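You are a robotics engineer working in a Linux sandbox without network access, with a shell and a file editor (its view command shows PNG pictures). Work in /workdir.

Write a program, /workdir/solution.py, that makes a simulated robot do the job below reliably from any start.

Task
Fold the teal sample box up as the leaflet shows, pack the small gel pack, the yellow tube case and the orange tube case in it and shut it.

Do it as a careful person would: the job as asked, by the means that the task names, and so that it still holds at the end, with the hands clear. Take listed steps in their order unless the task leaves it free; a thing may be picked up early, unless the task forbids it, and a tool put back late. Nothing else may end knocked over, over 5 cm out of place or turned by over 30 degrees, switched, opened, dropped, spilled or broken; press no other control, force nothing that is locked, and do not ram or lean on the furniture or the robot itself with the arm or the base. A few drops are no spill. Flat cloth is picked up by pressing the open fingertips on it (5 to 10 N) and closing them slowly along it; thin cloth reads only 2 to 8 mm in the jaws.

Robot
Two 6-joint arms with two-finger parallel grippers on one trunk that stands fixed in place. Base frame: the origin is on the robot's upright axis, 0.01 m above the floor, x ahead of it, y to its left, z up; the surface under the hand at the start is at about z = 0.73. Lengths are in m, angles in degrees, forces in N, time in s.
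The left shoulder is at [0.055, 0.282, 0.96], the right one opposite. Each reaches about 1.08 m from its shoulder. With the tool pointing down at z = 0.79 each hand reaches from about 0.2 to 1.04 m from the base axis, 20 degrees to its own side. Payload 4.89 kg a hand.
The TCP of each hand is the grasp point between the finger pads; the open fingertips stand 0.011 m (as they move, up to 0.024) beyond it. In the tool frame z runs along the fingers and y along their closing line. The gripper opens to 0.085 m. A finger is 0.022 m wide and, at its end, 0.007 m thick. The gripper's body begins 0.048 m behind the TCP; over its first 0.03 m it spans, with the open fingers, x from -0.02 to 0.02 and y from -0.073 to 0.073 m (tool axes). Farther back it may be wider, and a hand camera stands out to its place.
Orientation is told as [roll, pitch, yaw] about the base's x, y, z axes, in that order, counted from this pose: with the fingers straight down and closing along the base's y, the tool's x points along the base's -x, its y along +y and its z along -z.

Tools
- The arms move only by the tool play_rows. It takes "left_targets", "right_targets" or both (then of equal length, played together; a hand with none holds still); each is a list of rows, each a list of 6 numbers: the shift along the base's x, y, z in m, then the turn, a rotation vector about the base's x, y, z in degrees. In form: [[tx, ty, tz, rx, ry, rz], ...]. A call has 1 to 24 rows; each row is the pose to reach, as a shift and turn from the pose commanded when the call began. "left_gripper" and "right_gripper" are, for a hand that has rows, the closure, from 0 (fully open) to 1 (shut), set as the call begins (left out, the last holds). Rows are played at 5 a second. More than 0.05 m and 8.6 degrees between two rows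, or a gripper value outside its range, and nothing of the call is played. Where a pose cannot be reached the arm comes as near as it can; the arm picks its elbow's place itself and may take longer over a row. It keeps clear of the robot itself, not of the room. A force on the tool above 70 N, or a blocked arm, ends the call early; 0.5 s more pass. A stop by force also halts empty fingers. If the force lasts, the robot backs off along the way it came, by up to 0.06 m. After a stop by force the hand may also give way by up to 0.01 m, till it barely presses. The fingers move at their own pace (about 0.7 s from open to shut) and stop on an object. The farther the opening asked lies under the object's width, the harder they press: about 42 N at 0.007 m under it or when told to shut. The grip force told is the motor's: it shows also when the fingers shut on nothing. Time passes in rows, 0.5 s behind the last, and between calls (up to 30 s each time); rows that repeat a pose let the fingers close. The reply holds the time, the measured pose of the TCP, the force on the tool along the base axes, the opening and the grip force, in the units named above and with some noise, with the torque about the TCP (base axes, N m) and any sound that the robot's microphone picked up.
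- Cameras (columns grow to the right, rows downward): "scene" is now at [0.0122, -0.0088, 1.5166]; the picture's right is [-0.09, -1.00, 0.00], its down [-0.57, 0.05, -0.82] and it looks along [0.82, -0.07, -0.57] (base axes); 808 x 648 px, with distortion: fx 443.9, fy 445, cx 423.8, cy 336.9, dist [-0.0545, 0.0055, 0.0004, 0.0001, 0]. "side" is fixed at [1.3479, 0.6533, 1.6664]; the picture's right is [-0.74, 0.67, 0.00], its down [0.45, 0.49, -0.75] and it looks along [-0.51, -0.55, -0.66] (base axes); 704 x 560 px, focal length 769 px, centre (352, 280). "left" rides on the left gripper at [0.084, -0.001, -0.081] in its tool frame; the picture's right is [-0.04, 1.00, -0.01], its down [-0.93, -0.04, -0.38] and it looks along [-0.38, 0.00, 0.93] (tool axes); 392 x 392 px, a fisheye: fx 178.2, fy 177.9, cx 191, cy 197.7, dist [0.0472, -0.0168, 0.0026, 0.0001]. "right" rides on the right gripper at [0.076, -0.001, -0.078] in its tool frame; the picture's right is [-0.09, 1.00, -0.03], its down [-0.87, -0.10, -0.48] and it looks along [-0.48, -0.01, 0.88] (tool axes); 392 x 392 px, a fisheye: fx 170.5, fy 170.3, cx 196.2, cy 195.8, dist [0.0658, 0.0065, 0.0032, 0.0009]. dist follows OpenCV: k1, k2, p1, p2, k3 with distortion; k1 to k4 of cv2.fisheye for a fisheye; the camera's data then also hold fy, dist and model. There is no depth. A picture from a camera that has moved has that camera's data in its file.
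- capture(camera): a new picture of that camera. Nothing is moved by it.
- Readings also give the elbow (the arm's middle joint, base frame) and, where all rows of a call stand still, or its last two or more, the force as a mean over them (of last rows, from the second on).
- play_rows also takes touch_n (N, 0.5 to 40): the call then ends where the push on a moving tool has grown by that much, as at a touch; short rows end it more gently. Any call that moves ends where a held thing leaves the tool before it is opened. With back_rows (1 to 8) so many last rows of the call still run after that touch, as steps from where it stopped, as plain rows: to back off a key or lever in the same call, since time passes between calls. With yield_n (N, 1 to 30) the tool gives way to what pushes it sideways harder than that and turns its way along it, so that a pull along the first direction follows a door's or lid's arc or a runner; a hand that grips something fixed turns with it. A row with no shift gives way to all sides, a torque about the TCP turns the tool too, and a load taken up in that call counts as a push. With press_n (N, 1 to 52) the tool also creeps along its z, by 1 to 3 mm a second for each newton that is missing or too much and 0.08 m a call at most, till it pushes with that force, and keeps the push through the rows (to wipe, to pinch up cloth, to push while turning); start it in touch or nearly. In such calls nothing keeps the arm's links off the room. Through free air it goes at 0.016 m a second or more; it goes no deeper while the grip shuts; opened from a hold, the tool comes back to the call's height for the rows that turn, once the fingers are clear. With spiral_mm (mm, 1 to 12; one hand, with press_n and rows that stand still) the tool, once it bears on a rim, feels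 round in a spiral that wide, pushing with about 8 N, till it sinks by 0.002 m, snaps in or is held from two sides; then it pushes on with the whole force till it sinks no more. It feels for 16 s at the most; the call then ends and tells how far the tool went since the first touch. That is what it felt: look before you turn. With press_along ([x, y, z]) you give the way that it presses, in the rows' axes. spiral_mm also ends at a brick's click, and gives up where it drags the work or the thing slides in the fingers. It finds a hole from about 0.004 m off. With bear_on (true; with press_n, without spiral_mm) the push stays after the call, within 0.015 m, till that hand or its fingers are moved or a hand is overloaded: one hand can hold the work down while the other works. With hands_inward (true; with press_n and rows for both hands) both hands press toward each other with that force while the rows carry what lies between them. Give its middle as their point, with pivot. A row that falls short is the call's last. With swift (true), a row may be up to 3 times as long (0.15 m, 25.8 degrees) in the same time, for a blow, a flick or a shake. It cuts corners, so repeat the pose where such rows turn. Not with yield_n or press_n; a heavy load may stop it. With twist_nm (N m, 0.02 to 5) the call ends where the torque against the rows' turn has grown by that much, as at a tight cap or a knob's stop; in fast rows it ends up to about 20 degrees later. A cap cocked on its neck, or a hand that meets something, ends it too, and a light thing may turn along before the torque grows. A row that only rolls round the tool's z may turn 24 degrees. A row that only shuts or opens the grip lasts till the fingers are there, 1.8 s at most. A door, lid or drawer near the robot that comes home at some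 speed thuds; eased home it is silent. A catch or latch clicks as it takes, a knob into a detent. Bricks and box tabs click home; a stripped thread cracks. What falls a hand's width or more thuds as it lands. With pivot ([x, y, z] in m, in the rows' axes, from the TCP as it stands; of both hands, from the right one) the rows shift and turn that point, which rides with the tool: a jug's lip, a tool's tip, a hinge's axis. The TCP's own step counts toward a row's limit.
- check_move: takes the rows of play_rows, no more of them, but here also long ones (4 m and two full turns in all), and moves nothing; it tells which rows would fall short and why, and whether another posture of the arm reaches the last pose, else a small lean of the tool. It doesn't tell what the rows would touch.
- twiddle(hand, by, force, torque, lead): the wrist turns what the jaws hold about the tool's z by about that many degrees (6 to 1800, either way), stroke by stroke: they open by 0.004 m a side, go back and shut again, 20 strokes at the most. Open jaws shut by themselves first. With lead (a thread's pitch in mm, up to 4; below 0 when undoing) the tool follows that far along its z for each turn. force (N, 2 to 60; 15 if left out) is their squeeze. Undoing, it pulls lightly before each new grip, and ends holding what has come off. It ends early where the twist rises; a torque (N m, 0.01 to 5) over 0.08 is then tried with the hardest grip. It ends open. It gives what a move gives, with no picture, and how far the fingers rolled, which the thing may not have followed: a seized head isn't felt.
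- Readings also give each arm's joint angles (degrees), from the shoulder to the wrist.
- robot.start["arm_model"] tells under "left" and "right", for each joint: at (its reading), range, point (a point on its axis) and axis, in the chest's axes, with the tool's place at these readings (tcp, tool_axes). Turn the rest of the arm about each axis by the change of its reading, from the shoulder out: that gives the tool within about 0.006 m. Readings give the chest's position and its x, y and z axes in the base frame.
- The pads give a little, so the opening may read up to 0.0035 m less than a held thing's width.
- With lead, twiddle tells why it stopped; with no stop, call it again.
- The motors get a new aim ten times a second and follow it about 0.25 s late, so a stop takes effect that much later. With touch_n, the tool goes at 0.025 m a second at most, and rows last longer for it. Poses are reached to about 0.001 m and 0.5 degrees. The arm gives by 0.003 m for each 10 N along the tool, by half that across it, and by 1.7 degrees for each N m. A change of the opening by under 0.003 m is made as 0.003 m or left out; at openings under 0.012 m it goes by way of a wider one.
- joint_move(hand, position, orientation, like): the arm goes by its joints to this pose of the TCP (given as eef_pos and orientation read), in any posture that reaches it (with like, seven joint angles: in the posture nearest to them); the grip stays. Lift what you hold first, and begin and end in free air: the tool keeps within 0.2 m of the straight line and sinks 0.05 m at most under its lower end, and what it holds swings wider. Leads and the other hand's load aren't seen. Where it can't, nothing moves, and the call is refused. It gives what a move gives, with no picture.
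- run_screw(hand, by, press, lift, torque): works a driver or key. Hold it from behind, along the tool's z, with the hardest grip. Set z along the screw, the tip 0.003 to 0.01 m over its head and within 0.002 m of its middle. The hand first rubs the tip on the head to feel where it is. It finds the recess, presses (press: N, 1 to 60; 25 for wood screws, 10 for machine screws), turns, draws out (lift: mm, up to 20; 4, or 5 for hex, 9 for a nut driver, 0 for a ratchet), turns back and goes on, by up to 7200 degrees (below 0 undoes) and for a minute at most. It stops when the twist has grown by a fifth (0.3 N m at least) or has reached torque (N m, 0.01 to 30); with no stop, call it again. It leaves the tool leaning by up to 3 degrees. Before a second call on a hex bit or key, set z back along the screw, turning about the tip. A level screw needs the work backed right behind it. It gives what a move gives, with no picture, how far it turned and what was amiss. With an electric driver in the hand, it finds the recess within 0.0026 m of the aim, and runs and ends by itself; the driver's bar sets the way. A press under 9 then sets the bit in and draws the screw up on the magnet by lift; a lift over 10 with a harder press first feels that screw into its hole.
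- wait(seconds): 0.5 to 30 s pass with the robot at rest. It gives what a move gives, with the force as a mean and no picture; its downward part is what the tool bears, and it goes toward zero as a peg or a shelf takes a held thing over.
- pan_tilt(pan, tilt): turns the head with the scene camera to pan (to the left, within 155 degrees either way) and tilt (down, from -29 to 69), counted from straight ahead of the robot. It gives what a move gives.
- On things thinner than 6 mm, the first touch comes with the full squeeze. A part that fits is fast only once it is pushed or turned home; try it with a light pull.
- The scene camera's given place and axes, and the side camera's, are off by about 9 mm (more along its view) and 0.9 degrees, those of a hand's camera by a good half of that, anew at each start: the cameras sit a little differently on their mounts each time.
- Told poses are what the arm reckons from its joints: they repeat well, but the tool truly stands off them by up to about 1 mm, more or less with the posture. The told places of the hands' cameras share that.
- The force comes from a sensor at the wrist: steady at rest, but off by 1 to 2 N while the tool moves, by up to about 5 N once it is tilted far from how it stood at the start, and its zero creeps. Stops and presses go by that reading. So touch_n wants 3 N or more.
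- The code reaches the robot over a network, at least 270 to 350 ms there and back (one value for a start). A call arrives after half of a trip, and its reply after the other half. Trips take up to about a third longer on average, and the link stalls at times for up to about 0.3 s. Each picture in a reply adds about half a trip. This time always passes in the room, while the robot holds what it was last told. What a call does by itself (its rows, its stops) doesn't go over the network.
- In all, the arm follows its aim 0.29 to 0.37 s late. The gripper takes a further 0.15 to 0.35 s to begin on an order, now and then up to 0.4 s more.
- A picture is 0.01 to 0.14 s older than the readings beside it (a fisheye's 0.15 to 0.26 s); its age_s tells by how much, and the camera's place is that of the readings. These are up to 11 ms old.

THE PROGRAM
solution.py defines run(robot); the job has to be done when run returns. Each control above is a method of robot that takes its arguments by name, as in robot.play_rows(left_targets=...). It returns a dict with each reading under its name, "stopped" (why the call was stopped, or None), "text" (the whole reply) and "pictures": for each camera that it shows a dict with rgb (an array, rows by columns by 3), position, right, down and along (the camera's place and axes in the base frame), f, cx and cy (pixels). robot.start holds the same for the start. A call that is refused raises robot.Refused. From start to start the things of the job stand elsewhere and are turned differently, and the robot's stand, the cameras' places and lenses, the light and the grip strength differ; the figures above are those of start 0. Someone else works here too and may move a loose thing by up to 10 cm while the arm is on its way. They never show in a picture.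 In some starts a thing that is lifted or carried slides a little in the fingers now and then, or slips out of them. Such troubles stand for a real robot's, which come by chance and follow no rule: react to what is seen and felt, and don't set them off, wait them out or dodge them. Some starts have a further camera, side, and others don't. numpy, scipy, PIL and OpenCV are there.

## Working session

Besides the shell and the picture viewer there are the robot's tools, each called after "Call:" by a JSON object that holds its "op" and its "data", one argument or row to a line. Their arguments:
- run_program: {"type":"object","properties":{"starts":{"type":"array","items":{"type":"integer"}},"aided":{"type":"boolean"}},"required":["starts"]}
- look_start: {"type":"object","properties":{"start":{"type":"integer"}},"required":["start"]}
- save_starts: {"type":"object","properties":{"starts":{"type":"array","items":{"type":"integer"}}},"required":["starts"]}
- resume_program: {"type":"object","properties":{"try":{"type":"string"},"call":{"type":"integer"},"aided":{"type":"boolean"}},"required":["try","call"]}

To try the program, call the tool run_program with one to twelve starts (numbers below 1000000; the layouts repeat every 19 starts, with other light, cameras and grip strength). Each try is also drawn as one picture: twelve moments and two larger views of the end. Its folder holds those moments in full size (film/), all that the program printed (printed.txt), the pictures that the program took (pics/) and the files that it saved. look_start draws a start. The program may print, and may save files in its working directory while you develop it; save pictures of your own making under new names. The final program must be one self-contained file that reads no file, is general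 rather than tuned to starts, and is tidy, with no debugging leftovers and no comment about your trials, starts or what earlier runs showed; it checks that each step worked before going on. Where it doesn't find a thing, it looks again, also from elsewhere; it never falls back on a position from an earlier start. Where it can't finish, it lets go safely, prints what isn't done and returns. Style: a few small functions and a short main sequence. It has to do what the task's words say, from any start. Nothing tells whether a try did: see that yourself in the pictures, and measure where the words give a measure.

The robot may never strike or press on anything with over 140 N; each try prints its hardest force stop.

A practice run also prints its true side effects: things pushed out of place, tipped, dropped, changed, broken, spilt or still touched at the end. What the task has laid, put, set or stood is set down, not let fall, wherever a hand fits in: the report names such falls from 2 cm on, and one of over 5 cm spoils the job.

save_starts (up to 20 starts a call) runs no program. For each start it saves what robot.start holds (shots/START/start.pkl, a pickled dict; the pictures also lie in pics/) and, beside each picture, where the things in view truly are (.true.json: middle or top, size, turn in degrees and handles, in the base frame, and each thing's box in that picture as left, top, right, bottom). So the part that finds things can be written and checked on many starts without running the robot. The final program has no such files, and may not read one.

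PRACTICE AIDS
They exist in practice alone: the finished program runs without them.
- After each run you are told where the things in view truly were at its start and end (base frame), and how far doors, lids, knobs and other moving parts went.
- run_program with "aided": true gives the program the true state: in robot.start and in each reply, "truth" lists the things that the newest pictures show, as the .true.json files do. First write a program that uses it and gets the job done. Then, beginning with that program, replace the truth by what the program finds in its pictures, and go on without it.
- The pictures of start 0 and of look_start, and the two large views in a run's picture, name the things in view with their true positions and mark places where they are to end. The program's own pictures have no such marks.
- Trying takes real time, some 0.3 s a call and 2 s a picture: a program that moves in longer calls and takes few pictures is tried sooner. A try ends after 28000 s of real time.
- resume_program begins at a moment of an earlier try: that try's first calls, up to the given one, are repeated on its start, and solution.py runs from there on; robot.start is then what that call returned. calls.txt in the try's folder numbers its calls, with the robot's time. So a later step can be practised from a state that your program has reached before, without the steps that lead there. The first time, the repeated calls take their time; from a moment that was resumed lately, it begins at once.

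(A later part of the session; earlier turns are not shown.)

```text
truly, parts that move: teal sample box left front ear turns from 90 (shut) to 0 (open) degrees: -0 at the start, -32.8 to 128.4 on the way, 89.6 at the end; teal sample box right front ear turns from 90 (shut) to 0 (open) degrees: -0 at the start, -32 to 126.5 on the way, 89.6 at the end; teal sample box left side turns from 90 (shut) to 0 (open) degrees: 0 at the start, 0 to 147.7 on the way, 89.8 at the end; teal sample box left back ear turns from 90 (shut) to 0 (open) degrees: 0 at the start, -32.8 to 167.8 on the way, 89.4 at the end; teal sample box inner wall turns from 90 (shut) to 0 (open) degrees: 0 at the start, -1.1 to 109.1 on the way, 94.8 at the end; teal sample box right side turns from 90 (shut) to 0 (open) degrees: 0 at the start, 0 to 147.6 on the way, 89.9 at the end; teal sample box wall top turns from 90 (shut) to 0 (open) degrees: -0 at the start, -0 to 98.5 on the way, 84.3 at the end; teal sample box front wall turns from 90 (shut) to 0 (open) degrees: -0 at the start, -0 to 90.6 on the way, 89.4 at the end

start 113: the program ran to its end; ended at 622 s after 320 calls; force stops 0; side effects: none; picture: runs/073_start113/film.png
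truly, at the start (base frame, m): teal sample box middle [0.693, 0.144, 0.739], turned -84.0 degrees; small gel pack middle [0.621, 0.329, 0.748]; teal sample box inside top [0.694, 0.144, 0.741], turned -84.0 degrees; yellow tube case middle [0.623, -0.169, 0.748], turned -8.0 degrees; orange tube case middle [0.76, -0.146, 0.748], turned 113.0 degrees; teal sample box left front ear middle [0.594, 0.247, 0.739], turned to -0.0 degrees (shut 90.0, open 0.0); teal sample box left side middle [0.68, 0.257, 0.739], turned to 0.0 degrees (shut 90.0, open 0.0); teal sample box wall top middle [0.583, 0.131, 0.739], turned to -0.0 degrees (shut 90.0, open 0.0); teal sample box inner wall middle [0.558, 0.128, 0.739], turned to 0.0 degrees (shut 90.0, open 0.0); teal sample box front wall middle [0.609, 0.134, 0.739], turned to -0.0 degrees (shut 90.0, open 0.0); teal sample box right front ear middle [0.619, 0.021, 0.739], turned to -0.0 degrees (shut 90.0, open 0.0); teal sample box right side middle [0.705, 0.03, 0.739], turned to 0.0 degrees (shut 90.0, open 0.0); teal sample box left back ear middle [0.763, 0.266, 0.739], turned to 0.0 degrees (shut 90.0, open 0.0); teal sample box back wall middle [0.776, 0.153, 0.739], turned to -0.0 degrees (shut 90.0, open 0.0); teal sample box right back ear middle [0.789, 0.04, 0.739], turned to 0.0 degrees (shut 90.0, open 0.0); teal sample box left lid wing middle [0.846, 0.265, 0.739], turned to 0.0 degrees (shut 90.0, open 0.0)
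truly, at the end (base frame, m): teal sample box middle [0.625, 0.134, 0.739], turned -83.0 degrees; small gel pack middle [0.622, 0.19, 0.751]; teal sample box inside top [0.627, 0.134, 0.741], turned -83.0 degrees; yellow tube case middle [0.636, 0.08, 0.751], turned -82.0 degrees; orange tube case middle [0.63, 0.133, 0.751], turned 98.0 degrees; teal sample box left side middle [0.614, 0.224, 0.762], turned to 90.1 degrees (shut 90.0, open 0.0); teal sample box left lid wing middle [0.619, 0.219, 0.768], turned to 96.7 degrees (shut 90.0, open 0.0); teal sample box left front ear middle [0.559, 0.189, 0.762], turned to 89.6 degrees (shut 90.0, open 0.0); teal sample box wall top middle [0.567, 0.126, 0.784], turned to 86.0 degrees (shut 90.0, open 0.0); teal sample box left back ear middle [0.675, 0.207, 0.762], turned to 89.4 degrees (shut 90.0, open 0.0); teal sample box lid flap middle [0.576, 0.127, 0.767], turned to 87.0 degrees (shut 90.0, open 0.0); teal sample box front wall middle [0.564, 0.126, 0.762], turned to 89.3 degrees (shut 90.0, open 0.0); teal sample box inner wall middle [0.571, 0.127, 0.763], turned to 93.1 degrees (shut 90.0, open 0.0); teal sample box lid middle [0.633, 0.135, 0.784], turned to 92.5 degrees (shut 90.0, open 0.0); teal sample box back wall middle [0.688, 0.142, 0.762], turned to 87.2 degrees (shut 90.0, open 0.0); teal sample box right front ear middle [0.576, 0.064, 0.762], turned to 89.6 degrees (shut 90.0, open 0.0)
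truly, parts that move: teal sample box left front ear turns from 90 (shut) to 0 (open) degrees: -0 at the start, -37.8 to 126.4 on the way, 89.6 at the end; teal sample box left side turns from 90 (shut) to 0 (open) degrees: 0 at the start, 0 to 148.9 on the way, 90.1 at the end; teal sample box wall top turns from 90 (shut) to 0 (open) degrees: -0 at the start, -0 to 98.5 on the way, 86 at the end; teal sample box inner wall turns from 90 (shut) to 0 (open) degrees: 0 at the start, -0.4 to 109.3 on the way, 93.1 at the end; teal sample box front wall turns from 90 (shut) to 0 (open) degrees: -0 at the start, -0 to 90.6 on the way, 89.3 at the end; teal sample box right front ear turns from 90 (shut) to 0 (open) degrees: -0 at the start, -47.6 to 126.3 on the way, 89.6 at the end; teal sample box right side turns from 90 (shut) to 0 (open) degrees: 0 at the start, 0 to 151.4 on the way, 90 at the end; teal sample box left back ear turns from 90 (shut) to 0 (open) degrees: 0 at the start, -37.8 to 167.4 on the way, 89.4 at the end

start 114: the program ran to its end; ended at 618 s after 305 calls; force stops 0; side effects: none; picture: runs/073_start114/film.png
truly, at the start (base frame, m): teal sample box middle [0.756, 0.013, 0.732], turned -100.0 degrees; small gel pack middle [0.74, 0.238, 0.739]; teal sample box inside top [0.757, 0.012, 0.733], turned -100.0 degrees; yellow tube case middle [0.891, -0.203, 0.741], turned -7.0 degrees; orange tube case middle [0.666, -0.204, 0.741], turned -158.0 degrees; teal sample box left front ear middle [0.691, 0.14, 0.732], turned to -0.0 degrees (shut 90.0, open 0.0); teal sample box inner wall middle [0.622, 0.037, 0.732], turned to 0.0 degrees (shut 90.0, open 0.0); teal sample box wall top middle [0.647,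 0.032, 0.732], turned to -0.0 degrees (shut 90.0, open 0.0); teal sample box front wall middle [0.673, 0.028, 0.732], turned to -0.0 degrees (shut 90.0, open 0.0); teal sample box left side middle [0.776, 0.125, 0.732], turned to 0.0 degrees (shut 90.0, open 0.0); teal sample box right front ear middle [0.65, -0.084, 0.732], turned to -0.0 degrees (shut 90.0, open 0.0); teal sample box right side middle [0.735, -0.1, 0.732], turned to 0.0 degrees (shut 90.0, open 0.0); teal sample box left back ear middle [0.858, 0.11, 0.732], turned to 0.0 degrees (shut 90.0, open 0.0)
truly, at the end (base frame, m): teal sample box middle [0.691, 0.026, 0.732], turned -101.0 degrees; small gel pack middle [0.706, 0.078, 0.743]; teal sample box inside top [0.693, 0.025, 0.733], turned -101.0 degrees; yellow tube case middle [0.687, -0.033, 0.744], turned -102.0 degrees; orange tube case middle [0.696, 0.021, 0.744], turned 79.0 degrees; teal sample box left front ear middle [0.645, 0.098, 0.754], turned to 89.6 degrees (shut 90.0, open 0.0); teal sample box left side middle [0.708, 0.116, 0.754], turned to 90.1 degrees (shut 90.0, open 0.0); teal sample box left lid wing middle [0.711, 0.108, 0.76], turned to 96.9 degrees (shut 90.0, open 0.0); teal sample box wall top middle [0.634, 0.036, 0.777], turned to 87.6 degrees (shut 90.0, open 0.0)
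truly, parts that move: teal sample box left front ear turns from 90 (shut) to 0 (open) degrees: -0 at the start, -35 to 128.6 on the way, 89.6 at the end; teal sample box inner wall turns from 90 (shut) to 0 (open) degrees: 0 at the start, -1.1 to 109.1 on the way, 91.5 at the end; teal sample box wall top turns from 90 (shut) to 0 (open) degrees: -0 at the start, -0 to 98.4 on the way, 87.6 at the end; teal sample box front wall turns from 90 (shut) to 0 (open) degrees: -0 at the start, -0 to 90.6 on the way, 89.3 at the end; teal sample box left side turns from 90 (shut) to 0 (open) degrees: 0 at the start, 0 to 148.2 on the way, 90.1 at the end; teal sample box right front ear turns from 90 (shut) to 0 (open) degrees: -0 at the start, -30.1 to 128.1 on the way, 89.6 at the end; teal sample box right side turns from 90 (shut) to 0 (open) degrees: 0 at the start, 0 to 147.1 on the way, 89.9 at the end; teal sample box left back ear turns from 90 (shut) to 0 (open) degrees: 0 at the start, -34.9 to 166.4 on the way, 89.4 at the end

start 115: the program ran to its end; ended at 606 s after 303 calls; force stops 0; side effects: none; picture: runs/073_start115/film.png
truly, at the start (base frame, m): teal sample box middle [0.701, 0.084, 0.733], turned -120.0 degrees; small gel pack middle [0.698, 0.306, 0.74]; teal sample box inside top [0.703, 0.083, 0.734], turned -120.0 degrees; yellow tube case middle [0.68, -0.154, 0.741], turned 62.0 degrees; orange tube case middle [0.83, -0.162, 0.741], turned 169.0 degrees; teal sample box inner wall middle [0.584, 0.152, 0.733], turned to 0.0 degrees (shut 90.0, open 0.0); teal sample box wall top middle [0.606, 0.139, 0.733], turned to -0.0 degrees (shut 90.0, open 0.0); teal sample box front wall middle [0.629, 0.126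, 0.733], turned to -0.0 degrees (shut 90.0, open 0.0); teal sample box left front ear middle [0.684, 0.226, 0.733], turned to -0.0 degrees (shut 90.0, open 0.0); teal sample box right front ear middle [0.569, 0.029, 0.733], turned to -0.0 degrees (shut 90.0, open 0.0); teal sample box left side middle [0.759, 0.182, 0.733], turned to 0.0 degrees (shut 90.0, open 0.0); teal sample box right side middle [0.644, -0.015, 0.733], turned to 0.0 degrees (shut 90.0, open 0.0); teal sample box right back ear middle [0.716, -0.057, 0.733], turned to 0.0 degrees (shut 90.0, open 0.0); teal sample box back wall middle [0.774, 0.041, 0.733], turned to -0.0 degrees (shut 90.0, open 0.0); teal sample box left back ear middle [0.831, 0.14, 0.733], turned to 0.0 degrees (shut 90.0, open 0.0); teal sample box right lid wing middle [0.792, -0.09, 0.733], turned to 0.0 degrees (shut 90.0, open 0.0)
truly, at the end (base frame, m): teal sample box middle [0.644, 0.117, 0.733], turned -120.0 degrees; small gel pack middle [0.676, 0.16, 0.744]; teal sample box inside top [0.646, 0.116, 0.734], turned -120.0 degrees; yellow tube case middle [0.621, 0.065, 0.744], turned 59.0 degrees; orange tube case middle [0.648, 0.111, 0.744], turned 60.0 degrees; teal sample box left front ear middle [0.626, 0.201, 0.755], turned to 89.6 degrees (shut 90.0, open 0.0); teal sample box wall top middle [0.594, 0.147, 0.778], turned to 90.3 degrees (shut 90.0, open 0.0); teal sample box front wall middle [0.591, 0.148, 0.755], turned to 89.3 degrees (shut 90.0, open 0.0); teal sample box inner wall middle [0.597, 0.145, 0.755], turned to 88.8 degrees (shut 90.0, open 0.0); teal sample box lid flap middle [0.601, 0.142, 0.76], turned to 86.8 degrees (shut 90.0, open 0.0); teal sample box left side middle [0.691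, 0.196, 0.755], turned to 90.4 degrees (shut 90.0, open 0.0); teal sample box left lid wing middle [0.691, 0.188, 0.761], turned to 96.8 degrees (shut 90.0, open 0.0); teal sample box right front ear middle [0.562, 0.092, 0.755], turned to 89.6 degrees (shut 90.0, open 0.0); teal sample box lid middle [0.651, 0.113, 0.778], turned to 92.7 degrees (shut 90.0, open 0.0); teal sample box left back ear middle [0.728, 0.144, 0.755], turned to 89.4 degrees (shut 90.0, open 0.0); teal sample box right lid wing middle [0.605, 0.041, 0.761], turned to 96.8 degrees (shut 90.0, open 0.0)
truly, parts that move: teal sample box inner wall turns from 90 (shut) to 0 (open) degrees: 0 at the start, -1.3 to 108.9 on the way, 88.8 at the end; teal sample box wall top turns from 90 (shut) to 0 (open) degrees: -0 at the start, -0 to 98.6 on the way, 90.3 at the end; teal sample box front wall turns from 90 (shut) to 0 (open) degrees: -0 at the start, -0 to 90.6 on the way, 89.3 at the end; teal sample box left front ear turns from 90 (shut) to 0 (open) degrees: -0 at the start, -35.9 to 126.4 on the way, 89.6 at the end; teal sample box right front ear turns from 90 (shut) to 0 (open) degrees: -0 at the start, -49.1 to 127.2 on the way, 89.6 at the end; teal sample box left side turns from 90 (shut) to 0 (open) degrees: 0 at the start, 0 to 148.5 on the way, 90.4 at the end; teal sample box right side turns from 90 (shut) to 0 (open) degrees: 0 at the start, 0 to 151.8 on the way, 89.7 at the end; teal sample box right back ear turns from 90 (shut) to 0 (open) degrees: 0 at the start, -49 to 165.8 on the way, 89.4 at the end

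start 116: the program ran to its end; ended at 651 s after 321 calls; force stops 0; side effects: none; picture: runs/073_start116/film.png
truly, at the start (base frame, m): teal sample box middle [0.709, 0.044, 0.739], turned -53.0 degrees; small gel pack middle [0.687, 0.228, 0.746]; teal sample box inside top [0.71, 0.045, 0.74], turned -53.0 degrees; yellow tube case middle [0.673, -0.23, 0.747], turned 22.0 degrees; orange tube case middle [0.878, -0.172, 0.747], turned -68.0 degrees; teal sample box left front ear middle [0.571, 0.082, 0.739], turned to -0.0 degrees (shut 90.0, open 0.0); teal sample box left side middle [0.64, 0.135, 0.739], turned to 0.0 degrees (shut 90.0, open 0.0); teal sample box right front ear middle [0.709, -0.099, 0.739], turned to -0.0 degrees (shut 90.0, open 0.0); teal sample box left back ear middle [0.707, 0.185, 0.739], turned to 0.0 degrees (shut 90.0, open 0.0); teal sample box inner wall middle [0.601, -0.038, 0.739], turned to 0.0 degrees (shut 90.0, open 0.0); teal sample box wall top middle [0.621, -0.023, 0.739], turned to -0.0 degrees (shut 90.0, open 0.0); teal sample box front wall middle [0.642, -0.007, 0.739], turned to -0.0 degrees (shut 90.0, open 0.0); teal sample box right side middle [0.778, -0.047, 0.739], turned to 0.0 degrees (shut 90.0, open 0.0); teal sample box left lid wing middle [0.779, 0.227, 0.739], turned to 0.0 degrees (shut 90.0, open 0.0); teal sample box back wall middle [0.776, 0.095, 0.739], turned to -0.0 degrees (shut 90.0, open 0.0)
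truly, at the end (base frame, m): teal sample box middle [0.656, 0.003, 0.739], turned -52.0 degrees; small gel pack middle [0.627, 0.049, 0.749]; teal sample box inside top [0.658, 0.004, 0.74], turned -52.0 degrees; yellow tube case middle [0.694, -0.041, 0.75], turned -53.0 degrees; orange tube case middle [0.661, 0.003, 0.75], turned -52.0 degrees; teal sample box left side middle [0.6, 0.075, 0.761], turned to 90.0 degrees (shut 90.0, open 0.0); teal sample box left lid wing middle [0.608, 0.073, 0.768], turned to 96.7 degrees (shut 90.0, open 0.0); teal sample box left back ear middle [0.662, 0.091, 0.761], turned to 89.4 degrees (shut 90.0, open 0.0); teal sample box right front ear middle [0.649, -0.083, 0.761], turned to 89.6 degrees (shut 90.0, open 0.0); teal sample box wall top middle [0.61, -0.033, 0.784], turned to 83.7 degrees (shut 90.0, open 0.0); teal sample box front wall middle [0.608, -0.035, 0.761], turned to 89.4 degrees (shut 90.0, open 0.0)
truly, parts that move: teal sample box left front ear turns from 90 (shut) to 0 (open) degrees: -0 at the start, -46.8 to 128.5 on the way, 89.6 at the end; teal sample box left side turns from 90 (shut) to 0 (open) degrees: 0 at the start, 0 to 151.1 on the way, 90 at the end; teal sample box right front ear turns from 90 (shut) to 0 (open) degrees: -0 at the start, -28.5 to 126.9 on the way, 89.6 at the end; teal sample box left back ear turns from 90 (shut) to 0 (open) degrees: 0 at the start, -46.7 to 164.5 on the way, 89.4 at the end; teal sample box inner wall turns from 90 (shut) to 0 (open) degrees: 0 at the start, -1.1 to 108.6 on the way, 95.3 at the end; teal sample box wall top turns from 90 (shut) to 0 (open) degrees: -0 at the start, -0 to 98.6 on the way, 83.7 at the end; teal sample box front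 wall turns from 90 (shut) to 0 (open) degrees: -0 at the start, -0 to 90.6 on the way, 89.4 at the end; teal sample box right side turns from 90 (shut) to 0 (open) degrees: 0 at the start, 0 to 146.8 on the way, 90.3 at the end

start 117: the program ran to its end; ended at 641 s after 321 calls; force stops 0; side effects: none; picture: runs/073_start117/film.png
truly, at the start (base frame, m): teal sample box middle [0.61, 0.046, 0.735], turned -85.0 degrees; small gel pack middle [0.611, 0.216, 0.743]; teal sample box inside top [0.612, 0.046, 0.737], turned -85.0 degrees; yellow tube case middle [0.584, -0.238, 0.743], turned 179.0 degrees; orange tube case middle [0.695, -0.205, 0.743], turned -179.0 degrees; teal sample box left side middle [0.6, 0.159, 0.735], turned to 0.0 degrees (shut 90.0, open 0.0); teal sample box left front ear middle [0.514, 0.152, 0.735], turned to -0.0 degrees (shut 90.0, open 0.0); teal sample box left back ear middle [0.684, 0.166, 0.735], turned to 0.0 degrees (shut 90.0, open 0.0); teal sample box front wall middle [0.526, 0.039, 0.735], turned to -0.0 degrees (shut 90.0, open 0.0); teal sample box wall top middle [0.5, 0.036, 0.735], turned to -0.0 degrees (shut 90.0, open 0.0); teal sample box right front ear middle [0.533, -0.075, 0.735], turned to -0.0 degrees (shut 90.0, open 0.0); teal sample box right side middle [0.619, -0.068, 0.735], turned to 0.0 degrees (shut 90.0, open 0.0); teal sample box inner wall middle [0.475, 0.034, 0.735], turned to 0.0 degrees (shut 90.0, open 0.0); teal sample box left lid wing middle [0.766, 0.163, 0.735], turned to 0.0 degrees (shut 90.0, open 0.0); teal sample box back wall middle [0.694, 0.053, 0.735], turned to -0.0 degrees (shut 90.0, open 0.0); teal sample box right back ear middle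 [0.703, -0.061, 0.735], turned to 0.0 degrees (shut 90.0, open 0.0)
truly, at the end (base frame, m): teal sample box middle [0.543, 0.037, 0.735], turned -85.0 degrees; small gel pack middle [0.544, 0.094, 0.746]; teal sample box inside top [0.545, 0.037, 0.737], turned -85.0 degrees; yellow tube case middle [0.553, -0.02, 0.746], turned 95.0 degrees; orange tube case middle [0.548, 0.035, 0.746], turned 95.0 degrees; teal sample box left side middle [0.536, 0.128, 0.758], turned to 89.7 degrees (shut 90.0, open 0.0); teal sample box left lid wing middle [0.54, 0.122, 0.764], turned to 96.9 degrees (shut 90.0, open 0.0); teal sample box left front ear middle [0.48, 0.095, 0.758], turned to 89.6 degrees (shut 90.0, open 0.0); teal sample box left back ear middle [0.596, 0.108, 0.758], turned to 89.4 degrees (shut 90.0, open 0.0); teal lab t-shirt middle [0.827, 0.46, 0.78], its own corners (two of the hem, then the upper outer ends) [[0.869, 0.558, 0.736], [0.851, 0.527, 0.735], [0.788, 0.557, 0.764], [0.802, 0.556, 0.738]], the middle of its top edge [0.805, 0.402, 0.813], 12% lying open; teal sample box right side middle [0.551, -0.054, 0.758], turned to 90.1 degrees (shut 90.0, open 0.0); teal sample box wall top middle [0.485, 0.032, 0.781], turned to 85.4 degrees (shut 90.0, open 0.0); teal sample box lid middle [0.55, 0.038, 0.781], turned to 92.6 degrees (shut 90.0, open 0.0); teal sample box right lid wing middle [0.555, -0.047, 0.764], turned to 96.8 degrees (shut 90.0, open 0.0); teal sample box lid flap middle [0.493, 0.033, 0.762], turned to 86.9 degrees (shut 90.0, open 0.0); teal sample box inner wall middle [0.489, 0.033, 0.759], turned to 93.6 degrees (shut 90.0, open 0.0)
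truly, parts that move: teal sample box left side turns from 90 (shut) to 0 (open) degrees: 0 at the start, 0 to 150.8 on the way, 89.7 at the end; teal sample box left front ear turns from 90 (shut) to 0 (open) degrees: -0 at the start, -45.4 to 129 on the way, 89.6 at the end; teal sample box left back ear turns from 90 (shut) to 0 (open) degrees: 0 at the start, -45.3 to 166.7 on the way, 89.4 at the end; teal sample box front wall turns from 90 (shut) to 0 (open) degrees: -0 at the start, -0 to 90.6 on the way, 89.4 at the end; teal sample box wall top turns from 90 (shut) to 0 (open) degrees: -0 at the start, -0 to 98.5 on the way, 85.4 at the end; teal sample box right front ear turns from 90 (shut) to 0 (open) degrees: -0 at the start, -42 to 127.5 on the way, 89.6 at the end; teal sample box right side turns from 90 (shut) to 0 (open) degrees: 0 at the start, 0 to 149.9 on the way, 90.1 at the end; teal sample box inner wall turns from 90 (shut) to 0 (open) degrees: 0 at the start, -1.3 to 108.8 on the way, 93.6 at the end

start 118: the program ran to its end; ended at 657 s after 326 calls; force stops 0; side effects: none; picture: runs/073_start118/film.png
truly, at the start (base frame, m): teal sample box middle [0.722, 0.016, 0.742], turned -83.0 degrees; small gel pack middle [0.655, 0.203, 0.75]; teal sample box inside top [0.723, 0.016, 0.743], turned -83.0 degrees; yellow tube case middle [0.716, -0.217, 0.749], turned -64.0 degrees; orange tube case middle [0.617, -0.256, 0.749], turned 116.0 degrees; teal lab t-shirt middle [0.862, 0.435, 0.786], its own corners (two of the hem, then the upper outer ends) [[0.9, 0.534, 0.742], [0.884, 0.502, 0.742], [0.819, 0.53, 0.771], [0.833, 0.529, 0.744]], the middle of its top edge [0.842, 0.376, 0.819], 12%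 lying open; teal sample box left side middle [0.708, 0.129, 0.742], turned to 0.0 degrees (shut 90.0, open 0.0); teal sample box left back ear middle [0.791, 0.139, 0.742], turned to 0.0 degrees (shut 90.0, open 0.0); teal sample box left front ear middle [0.622, 0.119, 0.742], turned to -0.0 degrees (shut 90.0, open 0.0); teal sample box right front ear middle [0.649, -0.108, 0.742], turned to -0.0 degrees (shut 90.0, open 0.0); teal sample box left lid wing middle [0.874, 0.139, 0.742], turned to 0.0 degrees (shut 90.0, open 0.0); teal sample box right side middle [0.736, -0.097, 0.742], turned to 0.0 degrees (shut 90.0, open 0.0); teal sample box inner wall middle [0.587, -0.001, 0.742], turned to 0.0 degrees (shut 90.0, open 0.0); teal sample box wall top middle [0.612, 0.003, 0.742], turned to -0.0 degrees (shut 90.0, open 0.0); teal sample box front wall middle [0.638, 0.006, 0.742], turned to -0.0 degrees (shut 90.0, open 0.0); teal sample box back wall middle [0.805, 0.026, 0.742], turned to -0.0 degrees (shut 90.0, open 0.0)
truly, at the end (base frame, m): teal sample box middle [0.656, 0.005, 0.742], turned -83.0 degrees; small gel pack middle [0.654, 0.061, 0.753]; teal sample box inside top [0.658, 0.006, 0.743], turned -83.0 degrees; yellow tube case middle [0.668, -0.052, 0.752], turned -83.0 degrees; orange tube case middle [0.662, 0.001, 0.752], turned 97.0 degrees; teal sample box left side middle [0.644, 0.096, 0.764], turned to 90.0 degrees (shut 90.0, open 0.0); teal sample box left lid wing middle [0.65, 0.09, 0.77], turned to 97.1 degrees (shut 90.0, open 0.0); teal sample box left front ear middle [0.59, 0.06, 0.764], turned to 89.6 degrees (shut 90.0, open 0.0); teal sample box right front ear middle [0.607, -0.065, 0.764], turned to 89.6 degrees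 (shut 90.0, open 0.0); teal sample box right side middle [0.668, -0.085, 0.764], turned to 90.2 degrees (shut 90.0, open 0.0); teal sample box right lid wing middle [0.672, -0.078, 0.77], turned to 96.8 degrees (shut 90.0, open 0.0); teal lab t-shirt middle [0.862, 0.435, 0.786], its own corners (two of the hem, then the upper outer ends) [[0.9, 0.534, 0.742], [0.884, 0.502, 0.742], [0.819, 0.53, 0.771], [0.833, 0.529, 0.744]], the middle of its top edge [0.842, 0.376, 0.819], 12% lying open
truly, parts that move: teal sample box left side turns from 90 (shut) to 0 (open) degrees: 0 at the start, 0 to 149 on the way, 90 at the end; teal sample box left back ear turns from 90 (shut) to 0 (open) degrees: 0 at the start, -38.4 to 165.6 on the way, 89.4 at the end; teal sample box left front ear turns from 90 (shut) to 0 (open) degrees: -0 at the start, -38.4 to 127.3 on the way, 89.6 at the end; teal sample box right front ear turns from 90 (shut) to 0 (open) degrees: -0 at the start, -29.9 to 126.1 on the way, 89.6 at the end; teal sample box left lid wing turns from 90 (shut) to 0 (open) degrees: 0 at the start, 0 to 172 on the way, 97.1 at the end; teal sample box right side turns from 90 (shut) to 0 (open) degrees: 0 at the start, 0 to 147.1 on the way, 90.2 at the end; teal sample box inner wall turns from 90 (shut) to 0 (open) degrees: 0 at the start, -1.5 to 108.7 on the way, 97.1 at the end; teal sample box wall top turns from 90 (shut) to 0 (open) degrees: -0 at the start, -0 to 98.6 on the way, 81.9 at the end

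start 119: the program ran to its end; ended at 632 s after 305 calls; force stops 0; side effects: none; picture: runs/073_start119/film.png
truly, at the start (base frame, m): teal sample box middle [0.642, 0.024, 0.74], turned -93.0 degrees; small gel pack middle [0.628, 0.225, 0.747]; teal sample box inside top [0.644, 0.024, 0.741], turned -93.0 degrees; yellow tube case middle [0.591, -0.243, 0.749], turned -70.0 degrees; orange tube case middle [0.701, -0.211, 0.749], turned 46.0 degrees; teal sample box right side middle [0.637, -0.09, 0.74], turned to 0.0 degrees (shut 90.0, open 0.0); teal sample box right front ear middle [0.55, -0.085, 0.74], turned to -0.0 degrees (shut 90.0, open 0.0); teal sample box left front ear middle [0.562, 0.143, 0.74], turned to -0.0 degrees (shut 90.0, open 0.0); teal sample box right back ear middle [0.72, -0.094, 0.74], turned to 0.0 degrees (shut 90.0, open 0.0); teal sample box left side middle [0.648, 0.138, 0.74], turned to 0.0 degrees (shut 90.0, open 0.0); teal sample box left back ear middle [0.732, 0.134, 0.74], turned to 0.0 degrees (shut 90.0, open 0.0); teal sample box right lid wing middle [0.803, -0.087, 0.74], turned to 0.0 degrees (shut 90.0, open 0.0); teal sample box front wall middle [0.558, 0.029, 0.74], turned to -0.0 degrees (shut 90.0, open 0.0); teal sample box wall top middle [0.532, 0.03, 0.74], turned to -0.0 degrees (shut 90.0, open 0.0); teal sample box inner wall middle [0.507, 0.031, 0.74], turned to 0.0 degrees (shut 90.0, open 0.0); teal sample box back wall middle [0.727, 0.02, 0.74], turned to -0.0 degrees (shut 90.0, open 0.0)
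truly, at the end (base frame, m): teal sample box middle [0.577, 0.028, 0.74], turned -94.0 degrees; small gel pack middle [0.585, 0.081, 0.75]; teal sample box inside top [0.578, 0.028, 0.741], turned -94.0 degrees; yellow tube case middle [0.576, -0.028, 0.752], turned -94.0 degrees; orange tube case middle [0.581, 0.024, 0.752], turned 86.0 degrees; teal sample box left side middle [0.582, 0.119, 0.763], turned to 90.4 degrees (shut 90.0, open 0.0); teal sample box left lid wing middle [0.586, 0.113, 0.769], turned to 97.1 degrees (shut 90.0, open 0.0); teal sample box left front ear middle [0.522, 0.095, 0.762], turned to 89.6 degrees (shut 90.0, open 0.0); teal sample box right side middle [0.571, -0.063, 0.763], turned to 89.9 degrees (shut 90.0, open 0.0); teal sample box left back ear middle [0.639, 0.09, 0.762], turned to 89.4 degrees (shut 90.0, open 0.0); teal sample box right lid wing middle [0.576, -0.057, 0.769], turned to 97.1 degrees (shut 90.0, open 0.0); teal sample box wall top middle [0.518, 0.032, 0.785], turned to 85.4 degrees (shut 90.0, open 0.0); teal sample box lid flap middle [0.527, 0.031, 0.767], turned to 86.9 degrees (shut 90.0, open 0.0); teal sample box front wall middle [0.515, 0.032, 0.763], turned to 89.4 degrees (shut 90.0, open 0.0); teal sample box right front ear middle [0.515, -0.031, 0.763], turned to 89.6 degrees (shut 90.0, open 0.0); teal sample box inner wall middle [0.522, 0.032, 0.763], turned to 93.7 degrees (shut 90.0, open 0.0)
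truly, parts that move: teal sample box right side turns from 90 (shut) to 0 (open) degrees: 0 at the start, 0 to 149.2 on the way, 89.9 at the end; teal sample box right front ear turns from 90 (shut) to 0 (open) degrees: -0 at the start, -39 to 128.1 on the way, 89.6 at the end; teal sample box left front ear turns from 90 (shut) to 0 (open) degrees: -0 at the start, -38.3 to 126.7 on the way, 89.6 at the end; teal sample box right back ear turns from 90 (shut) to 0 (open) degrees: 0 at the start, -39 to 165.6 on the way, 89.4 at the end; teal sample box left side turns from 90 (shut) to 0 (open) degrees: 0 at the start, 0 to 149 on the way, 90.4 at the end; teal sample box left back ear turns from 90 (shut) to 0 (open) degrees: 0 at the start, -38.3 to 166.6 on the way, 89.4 at the end; teal sample box right lid wing turns from 90 (shut) to 0 (open) degrees: 0 at the start, 0 to 172 on the way, 97.1 at the end; teal sample box front wall turns from 90 (shut) to 0 (open) degrees: -0 at the start, -0 to 90.6 on the way, 89.4 at the end
```

```bash
cd /workdir; for d in runs/073_*; do echo "$d printed: [$(cat $d/printed.txt)] $(ls $d/film | tail -3 | tr '\n' ' ')"; done; python3 -c "
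from PIL import Image; import glob
for f in sorted(glob.glob('runs/073_start110/film/*'))[-3:]+['runs/073_start110/film.png']: print(f, Image.open(f).size)"
```

```text
runs/073_start110 printed: [] 09_524s.png 10_580s.png 11_667s.png 
runs/073_start111 printed: [] 09_510s.png 10_550s.png 11_632s.png 
runs/073_start112 printed: [] 09_476s.png 10_512s.png 11_592s.png 
runs/073_start113 printed: [] 09_506s.png 10_542s.png 11_622s.png 
runs/073_start114 printed: [] 09_495s.png 10_536s.png 11_618s.png 
runs/073_start115 printed: [] 09_484s.png 10_523s.png 11_606s.png 
runs/073_start116 printed: [] 09_514s.png 10_567s.png 11_651s.png 
runs/073_start117 printed: [] 09_521s.png 10_559s.png 11_641s.png 
runs/073_start118 printed: [] 09_522s.png 10_574s.png 11_657s.png 
runs/073_start119 printed: [] 09_505s.png 10_547s.png 11_632s.png 
runs/073_start110/film/09_524s.png (640, 400)
runs/073_start110/film/10_580s.png (640, 400)
runs/073_start110/film/11_667s.png (640, 400)
runs/073_start110/film.png (1280, 1000)
```

View /workdir/runs/073_start118/film.png

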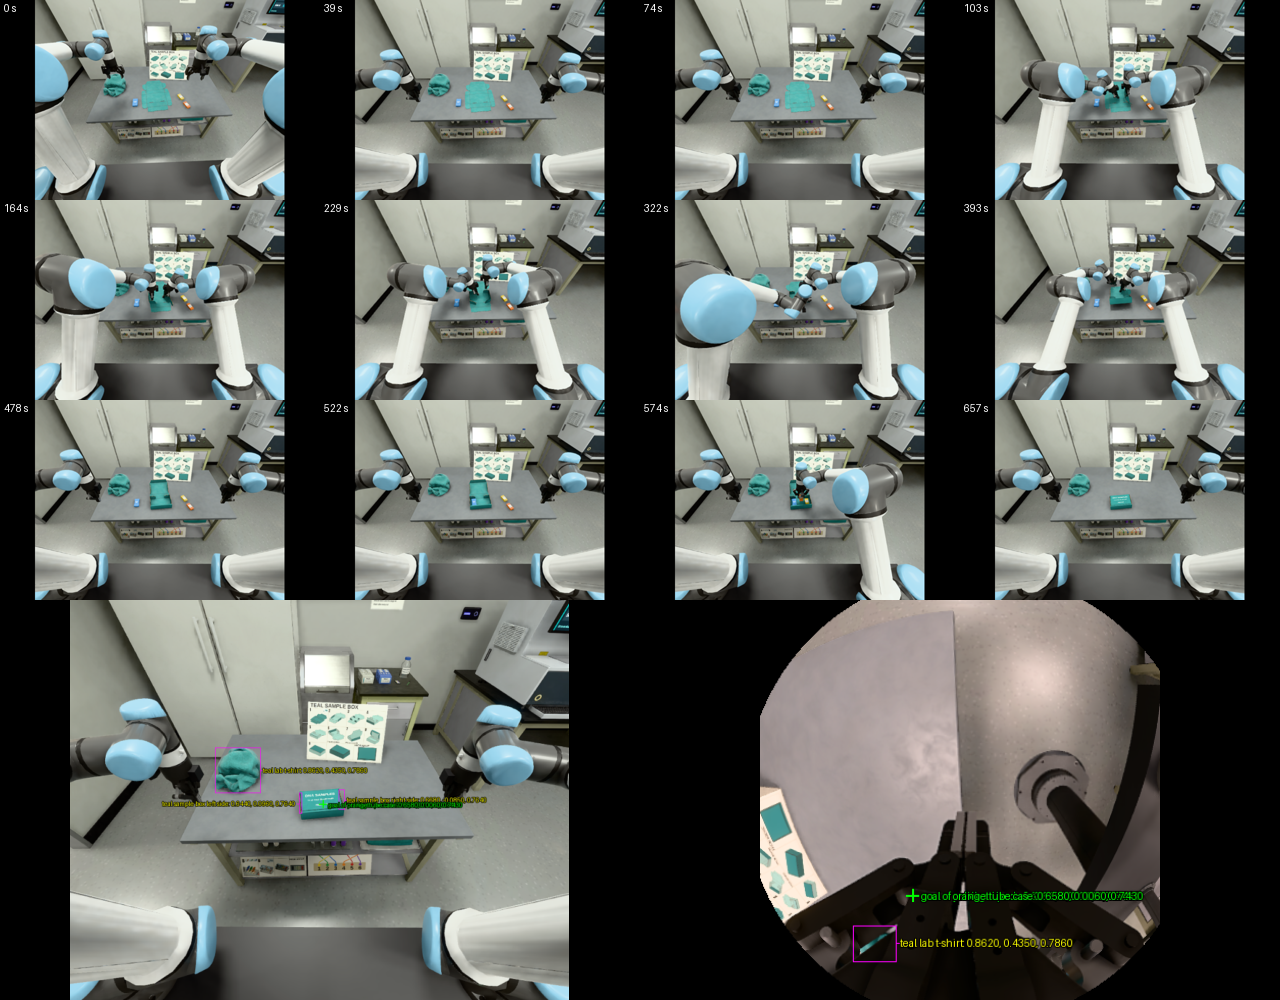

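```bash
cd /workdir && python3 - <<'E'
from PIL import Image, ImageDraw; import glob
W=Image.new('RGB',(4*390,3*270))
for i,d in enumerate(sorted(glob.glob('runs/073_*'))):
    im=Image.open(sorted(glob.glob(d+'/film/*'))[-1]).convert('RGB').crop((245,165,375,255)).resize((390,270),Image.LANCZOS)
    ImageDraw.Draw(im).text((5,5),d[-3:],fill='yellow'); W.paste(im,(i%4*390,i//4*270))
W.save('tmp/ends073.png')
for d in sorted(glob.glob('runs/073_*'))+['runs/071_start200','runs/071_start201']:
    P=[f.split('/')[-1][:-4].split('_') for f in sorted(glob.glob(d+'/pics/*.png'))]
    s='';last=0
    for n,c in P:
        n=int(n)
        if n==0: continue
        s+=(' %d '%(n-last-1) if n-last>1 else '')+c[0].upper(); last=n
    print(d[-3:],s.replace('SLR','*'),len(open(d+'/calls.txt').readlines())-last)
E
head -3 runs/073_start110/calls.txt
```

```text
110  2 S 5 S 1 LR 3 LR 2 SSS 4 * 21 * 18 * 10 * 12 * 10 * 9 * 7 S 7 S 2 S 21 * 9 * 55 S 1 L 9 * 6 *L 1 S 1 R 12 * 1 S 1 R 4 * 6 *R 1 S 1 R 4 * 6 *R 2 * -8
111  2 S 5 S 1 LR 3 LR 2 S 1 S 1 L 18 SSS 4 * 20 * 16 * 10 * 12 * 9 * 9 * 7 S 6 S 2 S 21 * 9 * 55 S 1 L 8 * 6 *L 1 S 1 R 4 * 6 *R 1 S 1 R 6 * 6 *R 2 * -6
112  2 S 6 S 1 LR 2 LR 2 SSS 4 * 21 * 18 * 10 * 12 * 10 * 9 * 7 S 7 S 2 S 21 * 9 * 55 S 1 L 9 * 6 *L 1 S 1 R 4 * 6 *R 1 S 1 R 4 * 6 *R 2 * -7
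113  2 S 5 S 1 LR 2 LR 2 S 1 S 1 L 18 SSS 4 * 20 * 16 * 10 * 12 * 9 * 9 * 7 S 6 S 2 S 21 * 9 * 55 S 1 L 7 * 6 *L 1 S 1 R 5 * 6 *R 1 S 1 R 4 * 6 *R 2 * -5
114  2 S 6 S 1 LR 2 LR 2 SSS 5 * 21 * 18 * 10 * 12 * 10 * 9 * 7 S 7 S 2 S 21 * 9 * 55 S 1 L 10 * 6 *L 1 S 1 R 4 * 6 *R 1 S 1 R 6 * 6 *R 2 * -8
115  2 S 6 S 1 LR 2 LR 2 SSS 5 * 21 * 18 * 10 * 12 * 9 * 9 * 7 S 7 S 2 S 21 * 9 * 55 S 1 L 9 * 6 *L 1 S 1 R 4 * 6 *R 1 S 1 R 5 * 6 *R 2 * -7
116  2 S 6 S 1 LR 3 LR 2 S 1 S 1 L 20 SSS 5 * 20 * 16 * 10 * 12 * 9 * 9 * 7 S 6 S 2 S 21 * 9 * 55 S 1 L 9 * 6 *L 1 S 1 R 4 * 6 *R 1 S 1 R 4 * 6 *R 2 * -10
117  2 S 6 S 1 LR 2 LR 2 S 1 S 1 L 18 SSS 4 * 20 * 16 * 10 * 12 * 9 * 9 * 7 S 6 S 2 S 21 * 9 * 55 S 1 L 7 * 6 *L 1 S 1 R 5 * 6 *R 1 S 1 R 5 * 6 *R 2 * -6
118  2 S 6 S 1 LR 2 LR 2 S 1 S 1 L 18 SSS 5 * 20 * 16 * 10 * 12 * 9 * 9 * 7 S 6 S 2 S 21 * 9 * 61 S 1 L 8 * 6 *L 1 S 1 R 4 * 6 *R 1 S 1 R 4 * 6 *R 2 * -7
119  2 S 6 S 1 LR 2 LR 2 SSS 5 * 21 * 18 * 10 * 12 * 10 * 9 * 7 S 7 S 2 S 21 * 9 * 55 S 1 L 10 * 6 *L 1 S 1 R 5 * 6 *R 1 S 1 R 5 * 6 *R 2 * -8
200  2 S 6 S 1 LR 2 LR 2 S 1 S 1 L 18 SSS 4 * 20 * 16 * 10 * 12 * 9 * 9 * 7 SS 6 SS 2 SS 21 * 9 * 55 S 1 L 8 * 6 *L 1 S 1 R 13 * 1 S 1 R 4 * 6 *R 1 S 1 R 4 * 6 *R 2 * -7
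201  3 S 6 S 1 LR 2 LR 2 SSS 5 * 21 * 18 * 10 * 12 * 9 * 9 * 7 SS 7 SS 2 SS 21 * 9 * 55 S 1 L 10 * 6 *L 1 S 1 R 4 * 6 *R 1 S 1 R 5 * 6 *R 2 * -8
1 1.3 s pan_tilt
2 5.0 s play_rows
3 5.4 s capture
```

View /workdir/tmp/ends073.png

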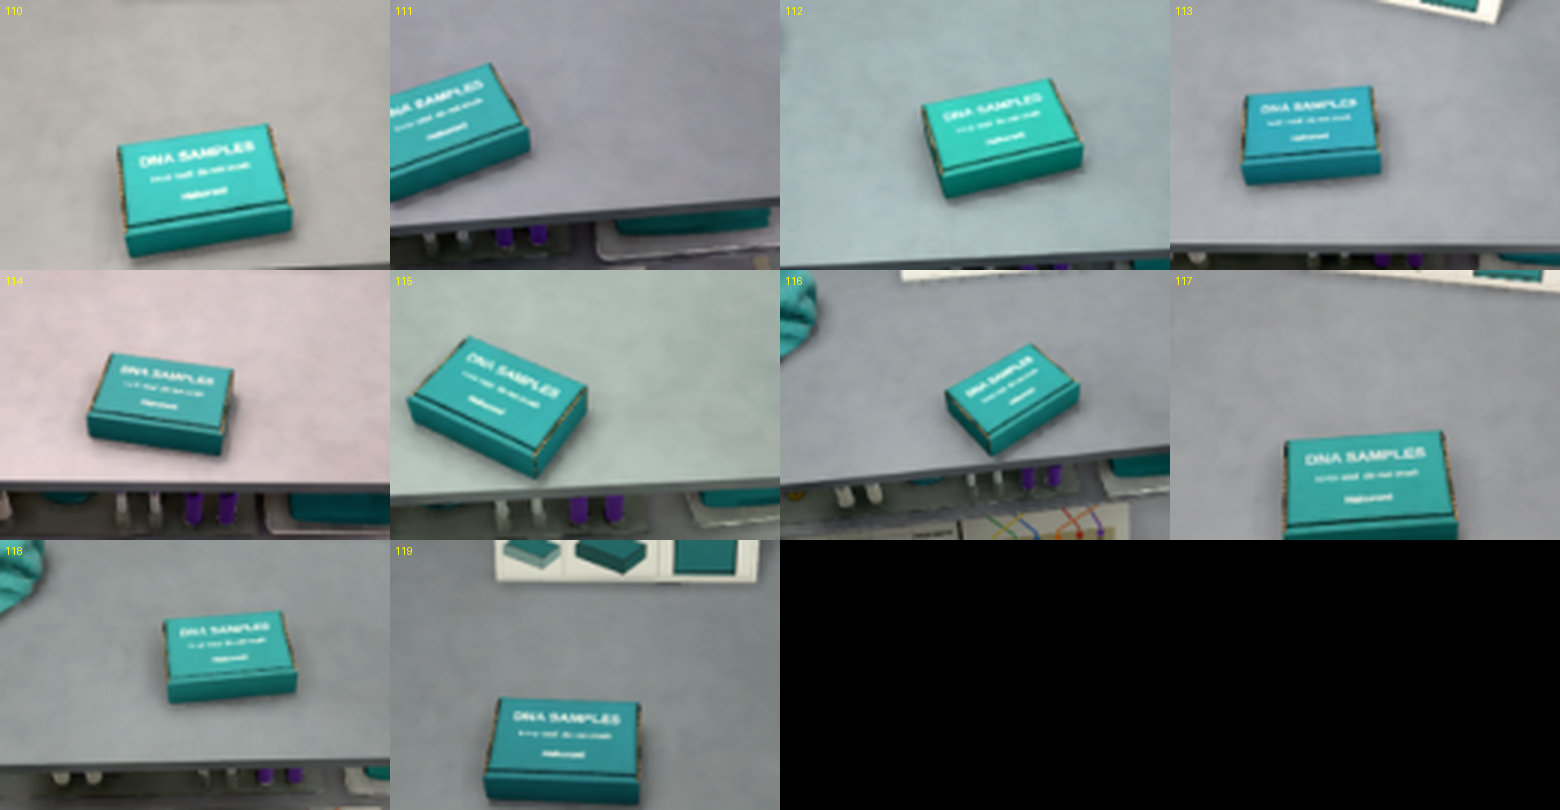

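```bash
cd /workdir && ls runs/073_start110/pics/*.png | sed 's/.*\///' | awk -F_ '$1>200 && $1<260' | tr '\n' ' '; python3 - <<'E'
from PIL import Image, ImageDraw; import glob
F=sorted(glob.glob('/workdir/runs/073_start110/pics/*_right.png'))
F=[f for f in F if 218<int(f.split('/')[-1][:3])<256][:4]
W=Image.new('RGB',(392*len(F),392))
for i,f in enumerate(F):
    im=Image.open(f).convert('RGB'); ImageDraw.Draw(im).text((5,5),f.split('/')[-1],fill='yellow'); W.paste(im,(392*i,0))
W.save('/workdir/tmp/a.png')
E
cmp solution.py tmp/final_b.py && cmp solution.py runs/073_start110/solution.py && echo same; python3 -m pyflakes solution.py 2>&1 | head -3
```

```text
238_scene.png 240_left.png 250_scene.png 251_left.png 252_right.png 259_scene.png same
python3.13: No module named pyflakes
```

View /workdir/tmp/a.png

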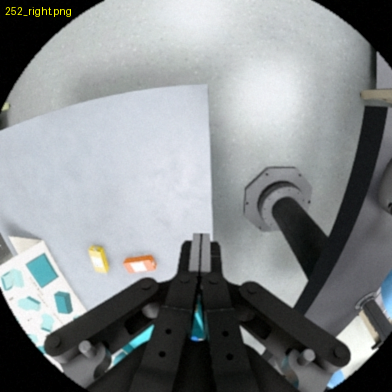

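```bash
cd /workdir && python3 - <<'E'
from PIL import Image, ImageDraw; import glob
F=sorted(glob.glob('/workdir/runs/073_start110/pics/*_right.png'))
F=[f for f in F if 262<int(f.split('/')[-1][:3])<300][:4]
W=Image.new('RGB',(392*len(F),392))
for i,f in enumerate(F):
    im=Image.open(f).convert('RGB'); ImageDraw.Draw(im).text((5,5),f.split('/')[-1],fill='yellow'); W.paste(im,(392*i,0))
W.save('/workdir/tmp/b110.png')
E
grep -n "#" solution.py | cut -c1-150
```

```text
16:FINGER_END = np.array([11, 7.5, 24])  # a corner of the shut fingers' end, from the TCP
59:# ---------------------------------------------------------------- moving
82:        self.box = self.home = Frame((700, 0, 735), 0)  # the middle of the work area, till the box is found
164:# ---------------------------------------------------------------- seeing
166:# Colours are told by g, the logarithm of green over red, by b, that of blue over green, and by the green's strength.
172:TOP = 19  # about how high these things are
173:BLUR = 0.8  # how far a colour seems to reach beyond its thing
349:# ---------------------------------------------------------------- folding
579:    s = 1 if home.yaw > np.degrees(np.arctan2(home.origin[1], home.origin[0])) else -1  # its wrist can turn right round
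593:# ---------------------------------------------------------------- packing
735:# ---------------------------------------------------------------- shutting
804:# ---------------------------------------------------------------- the job
```

View /workdir/tmp/b110.png

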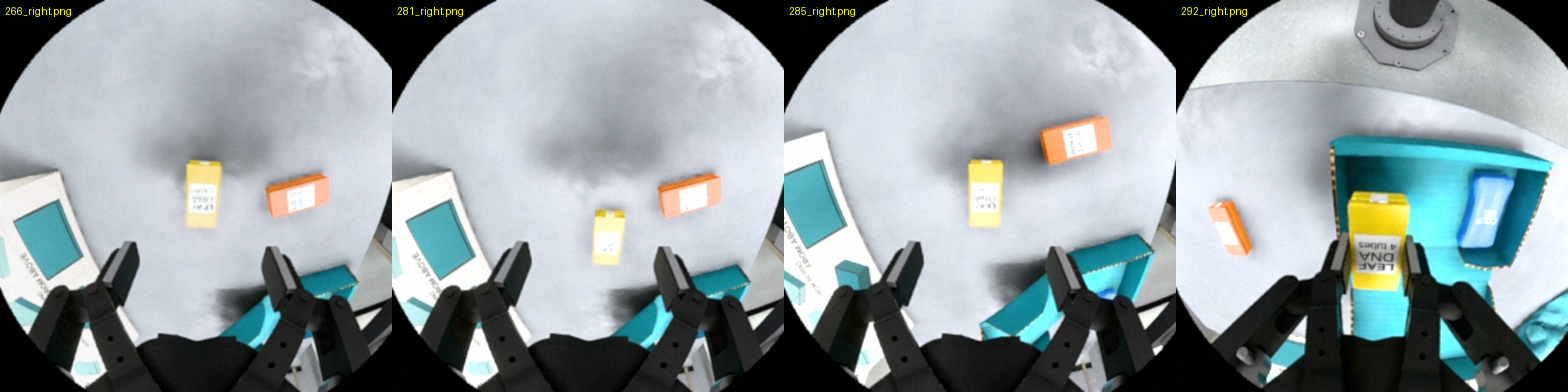

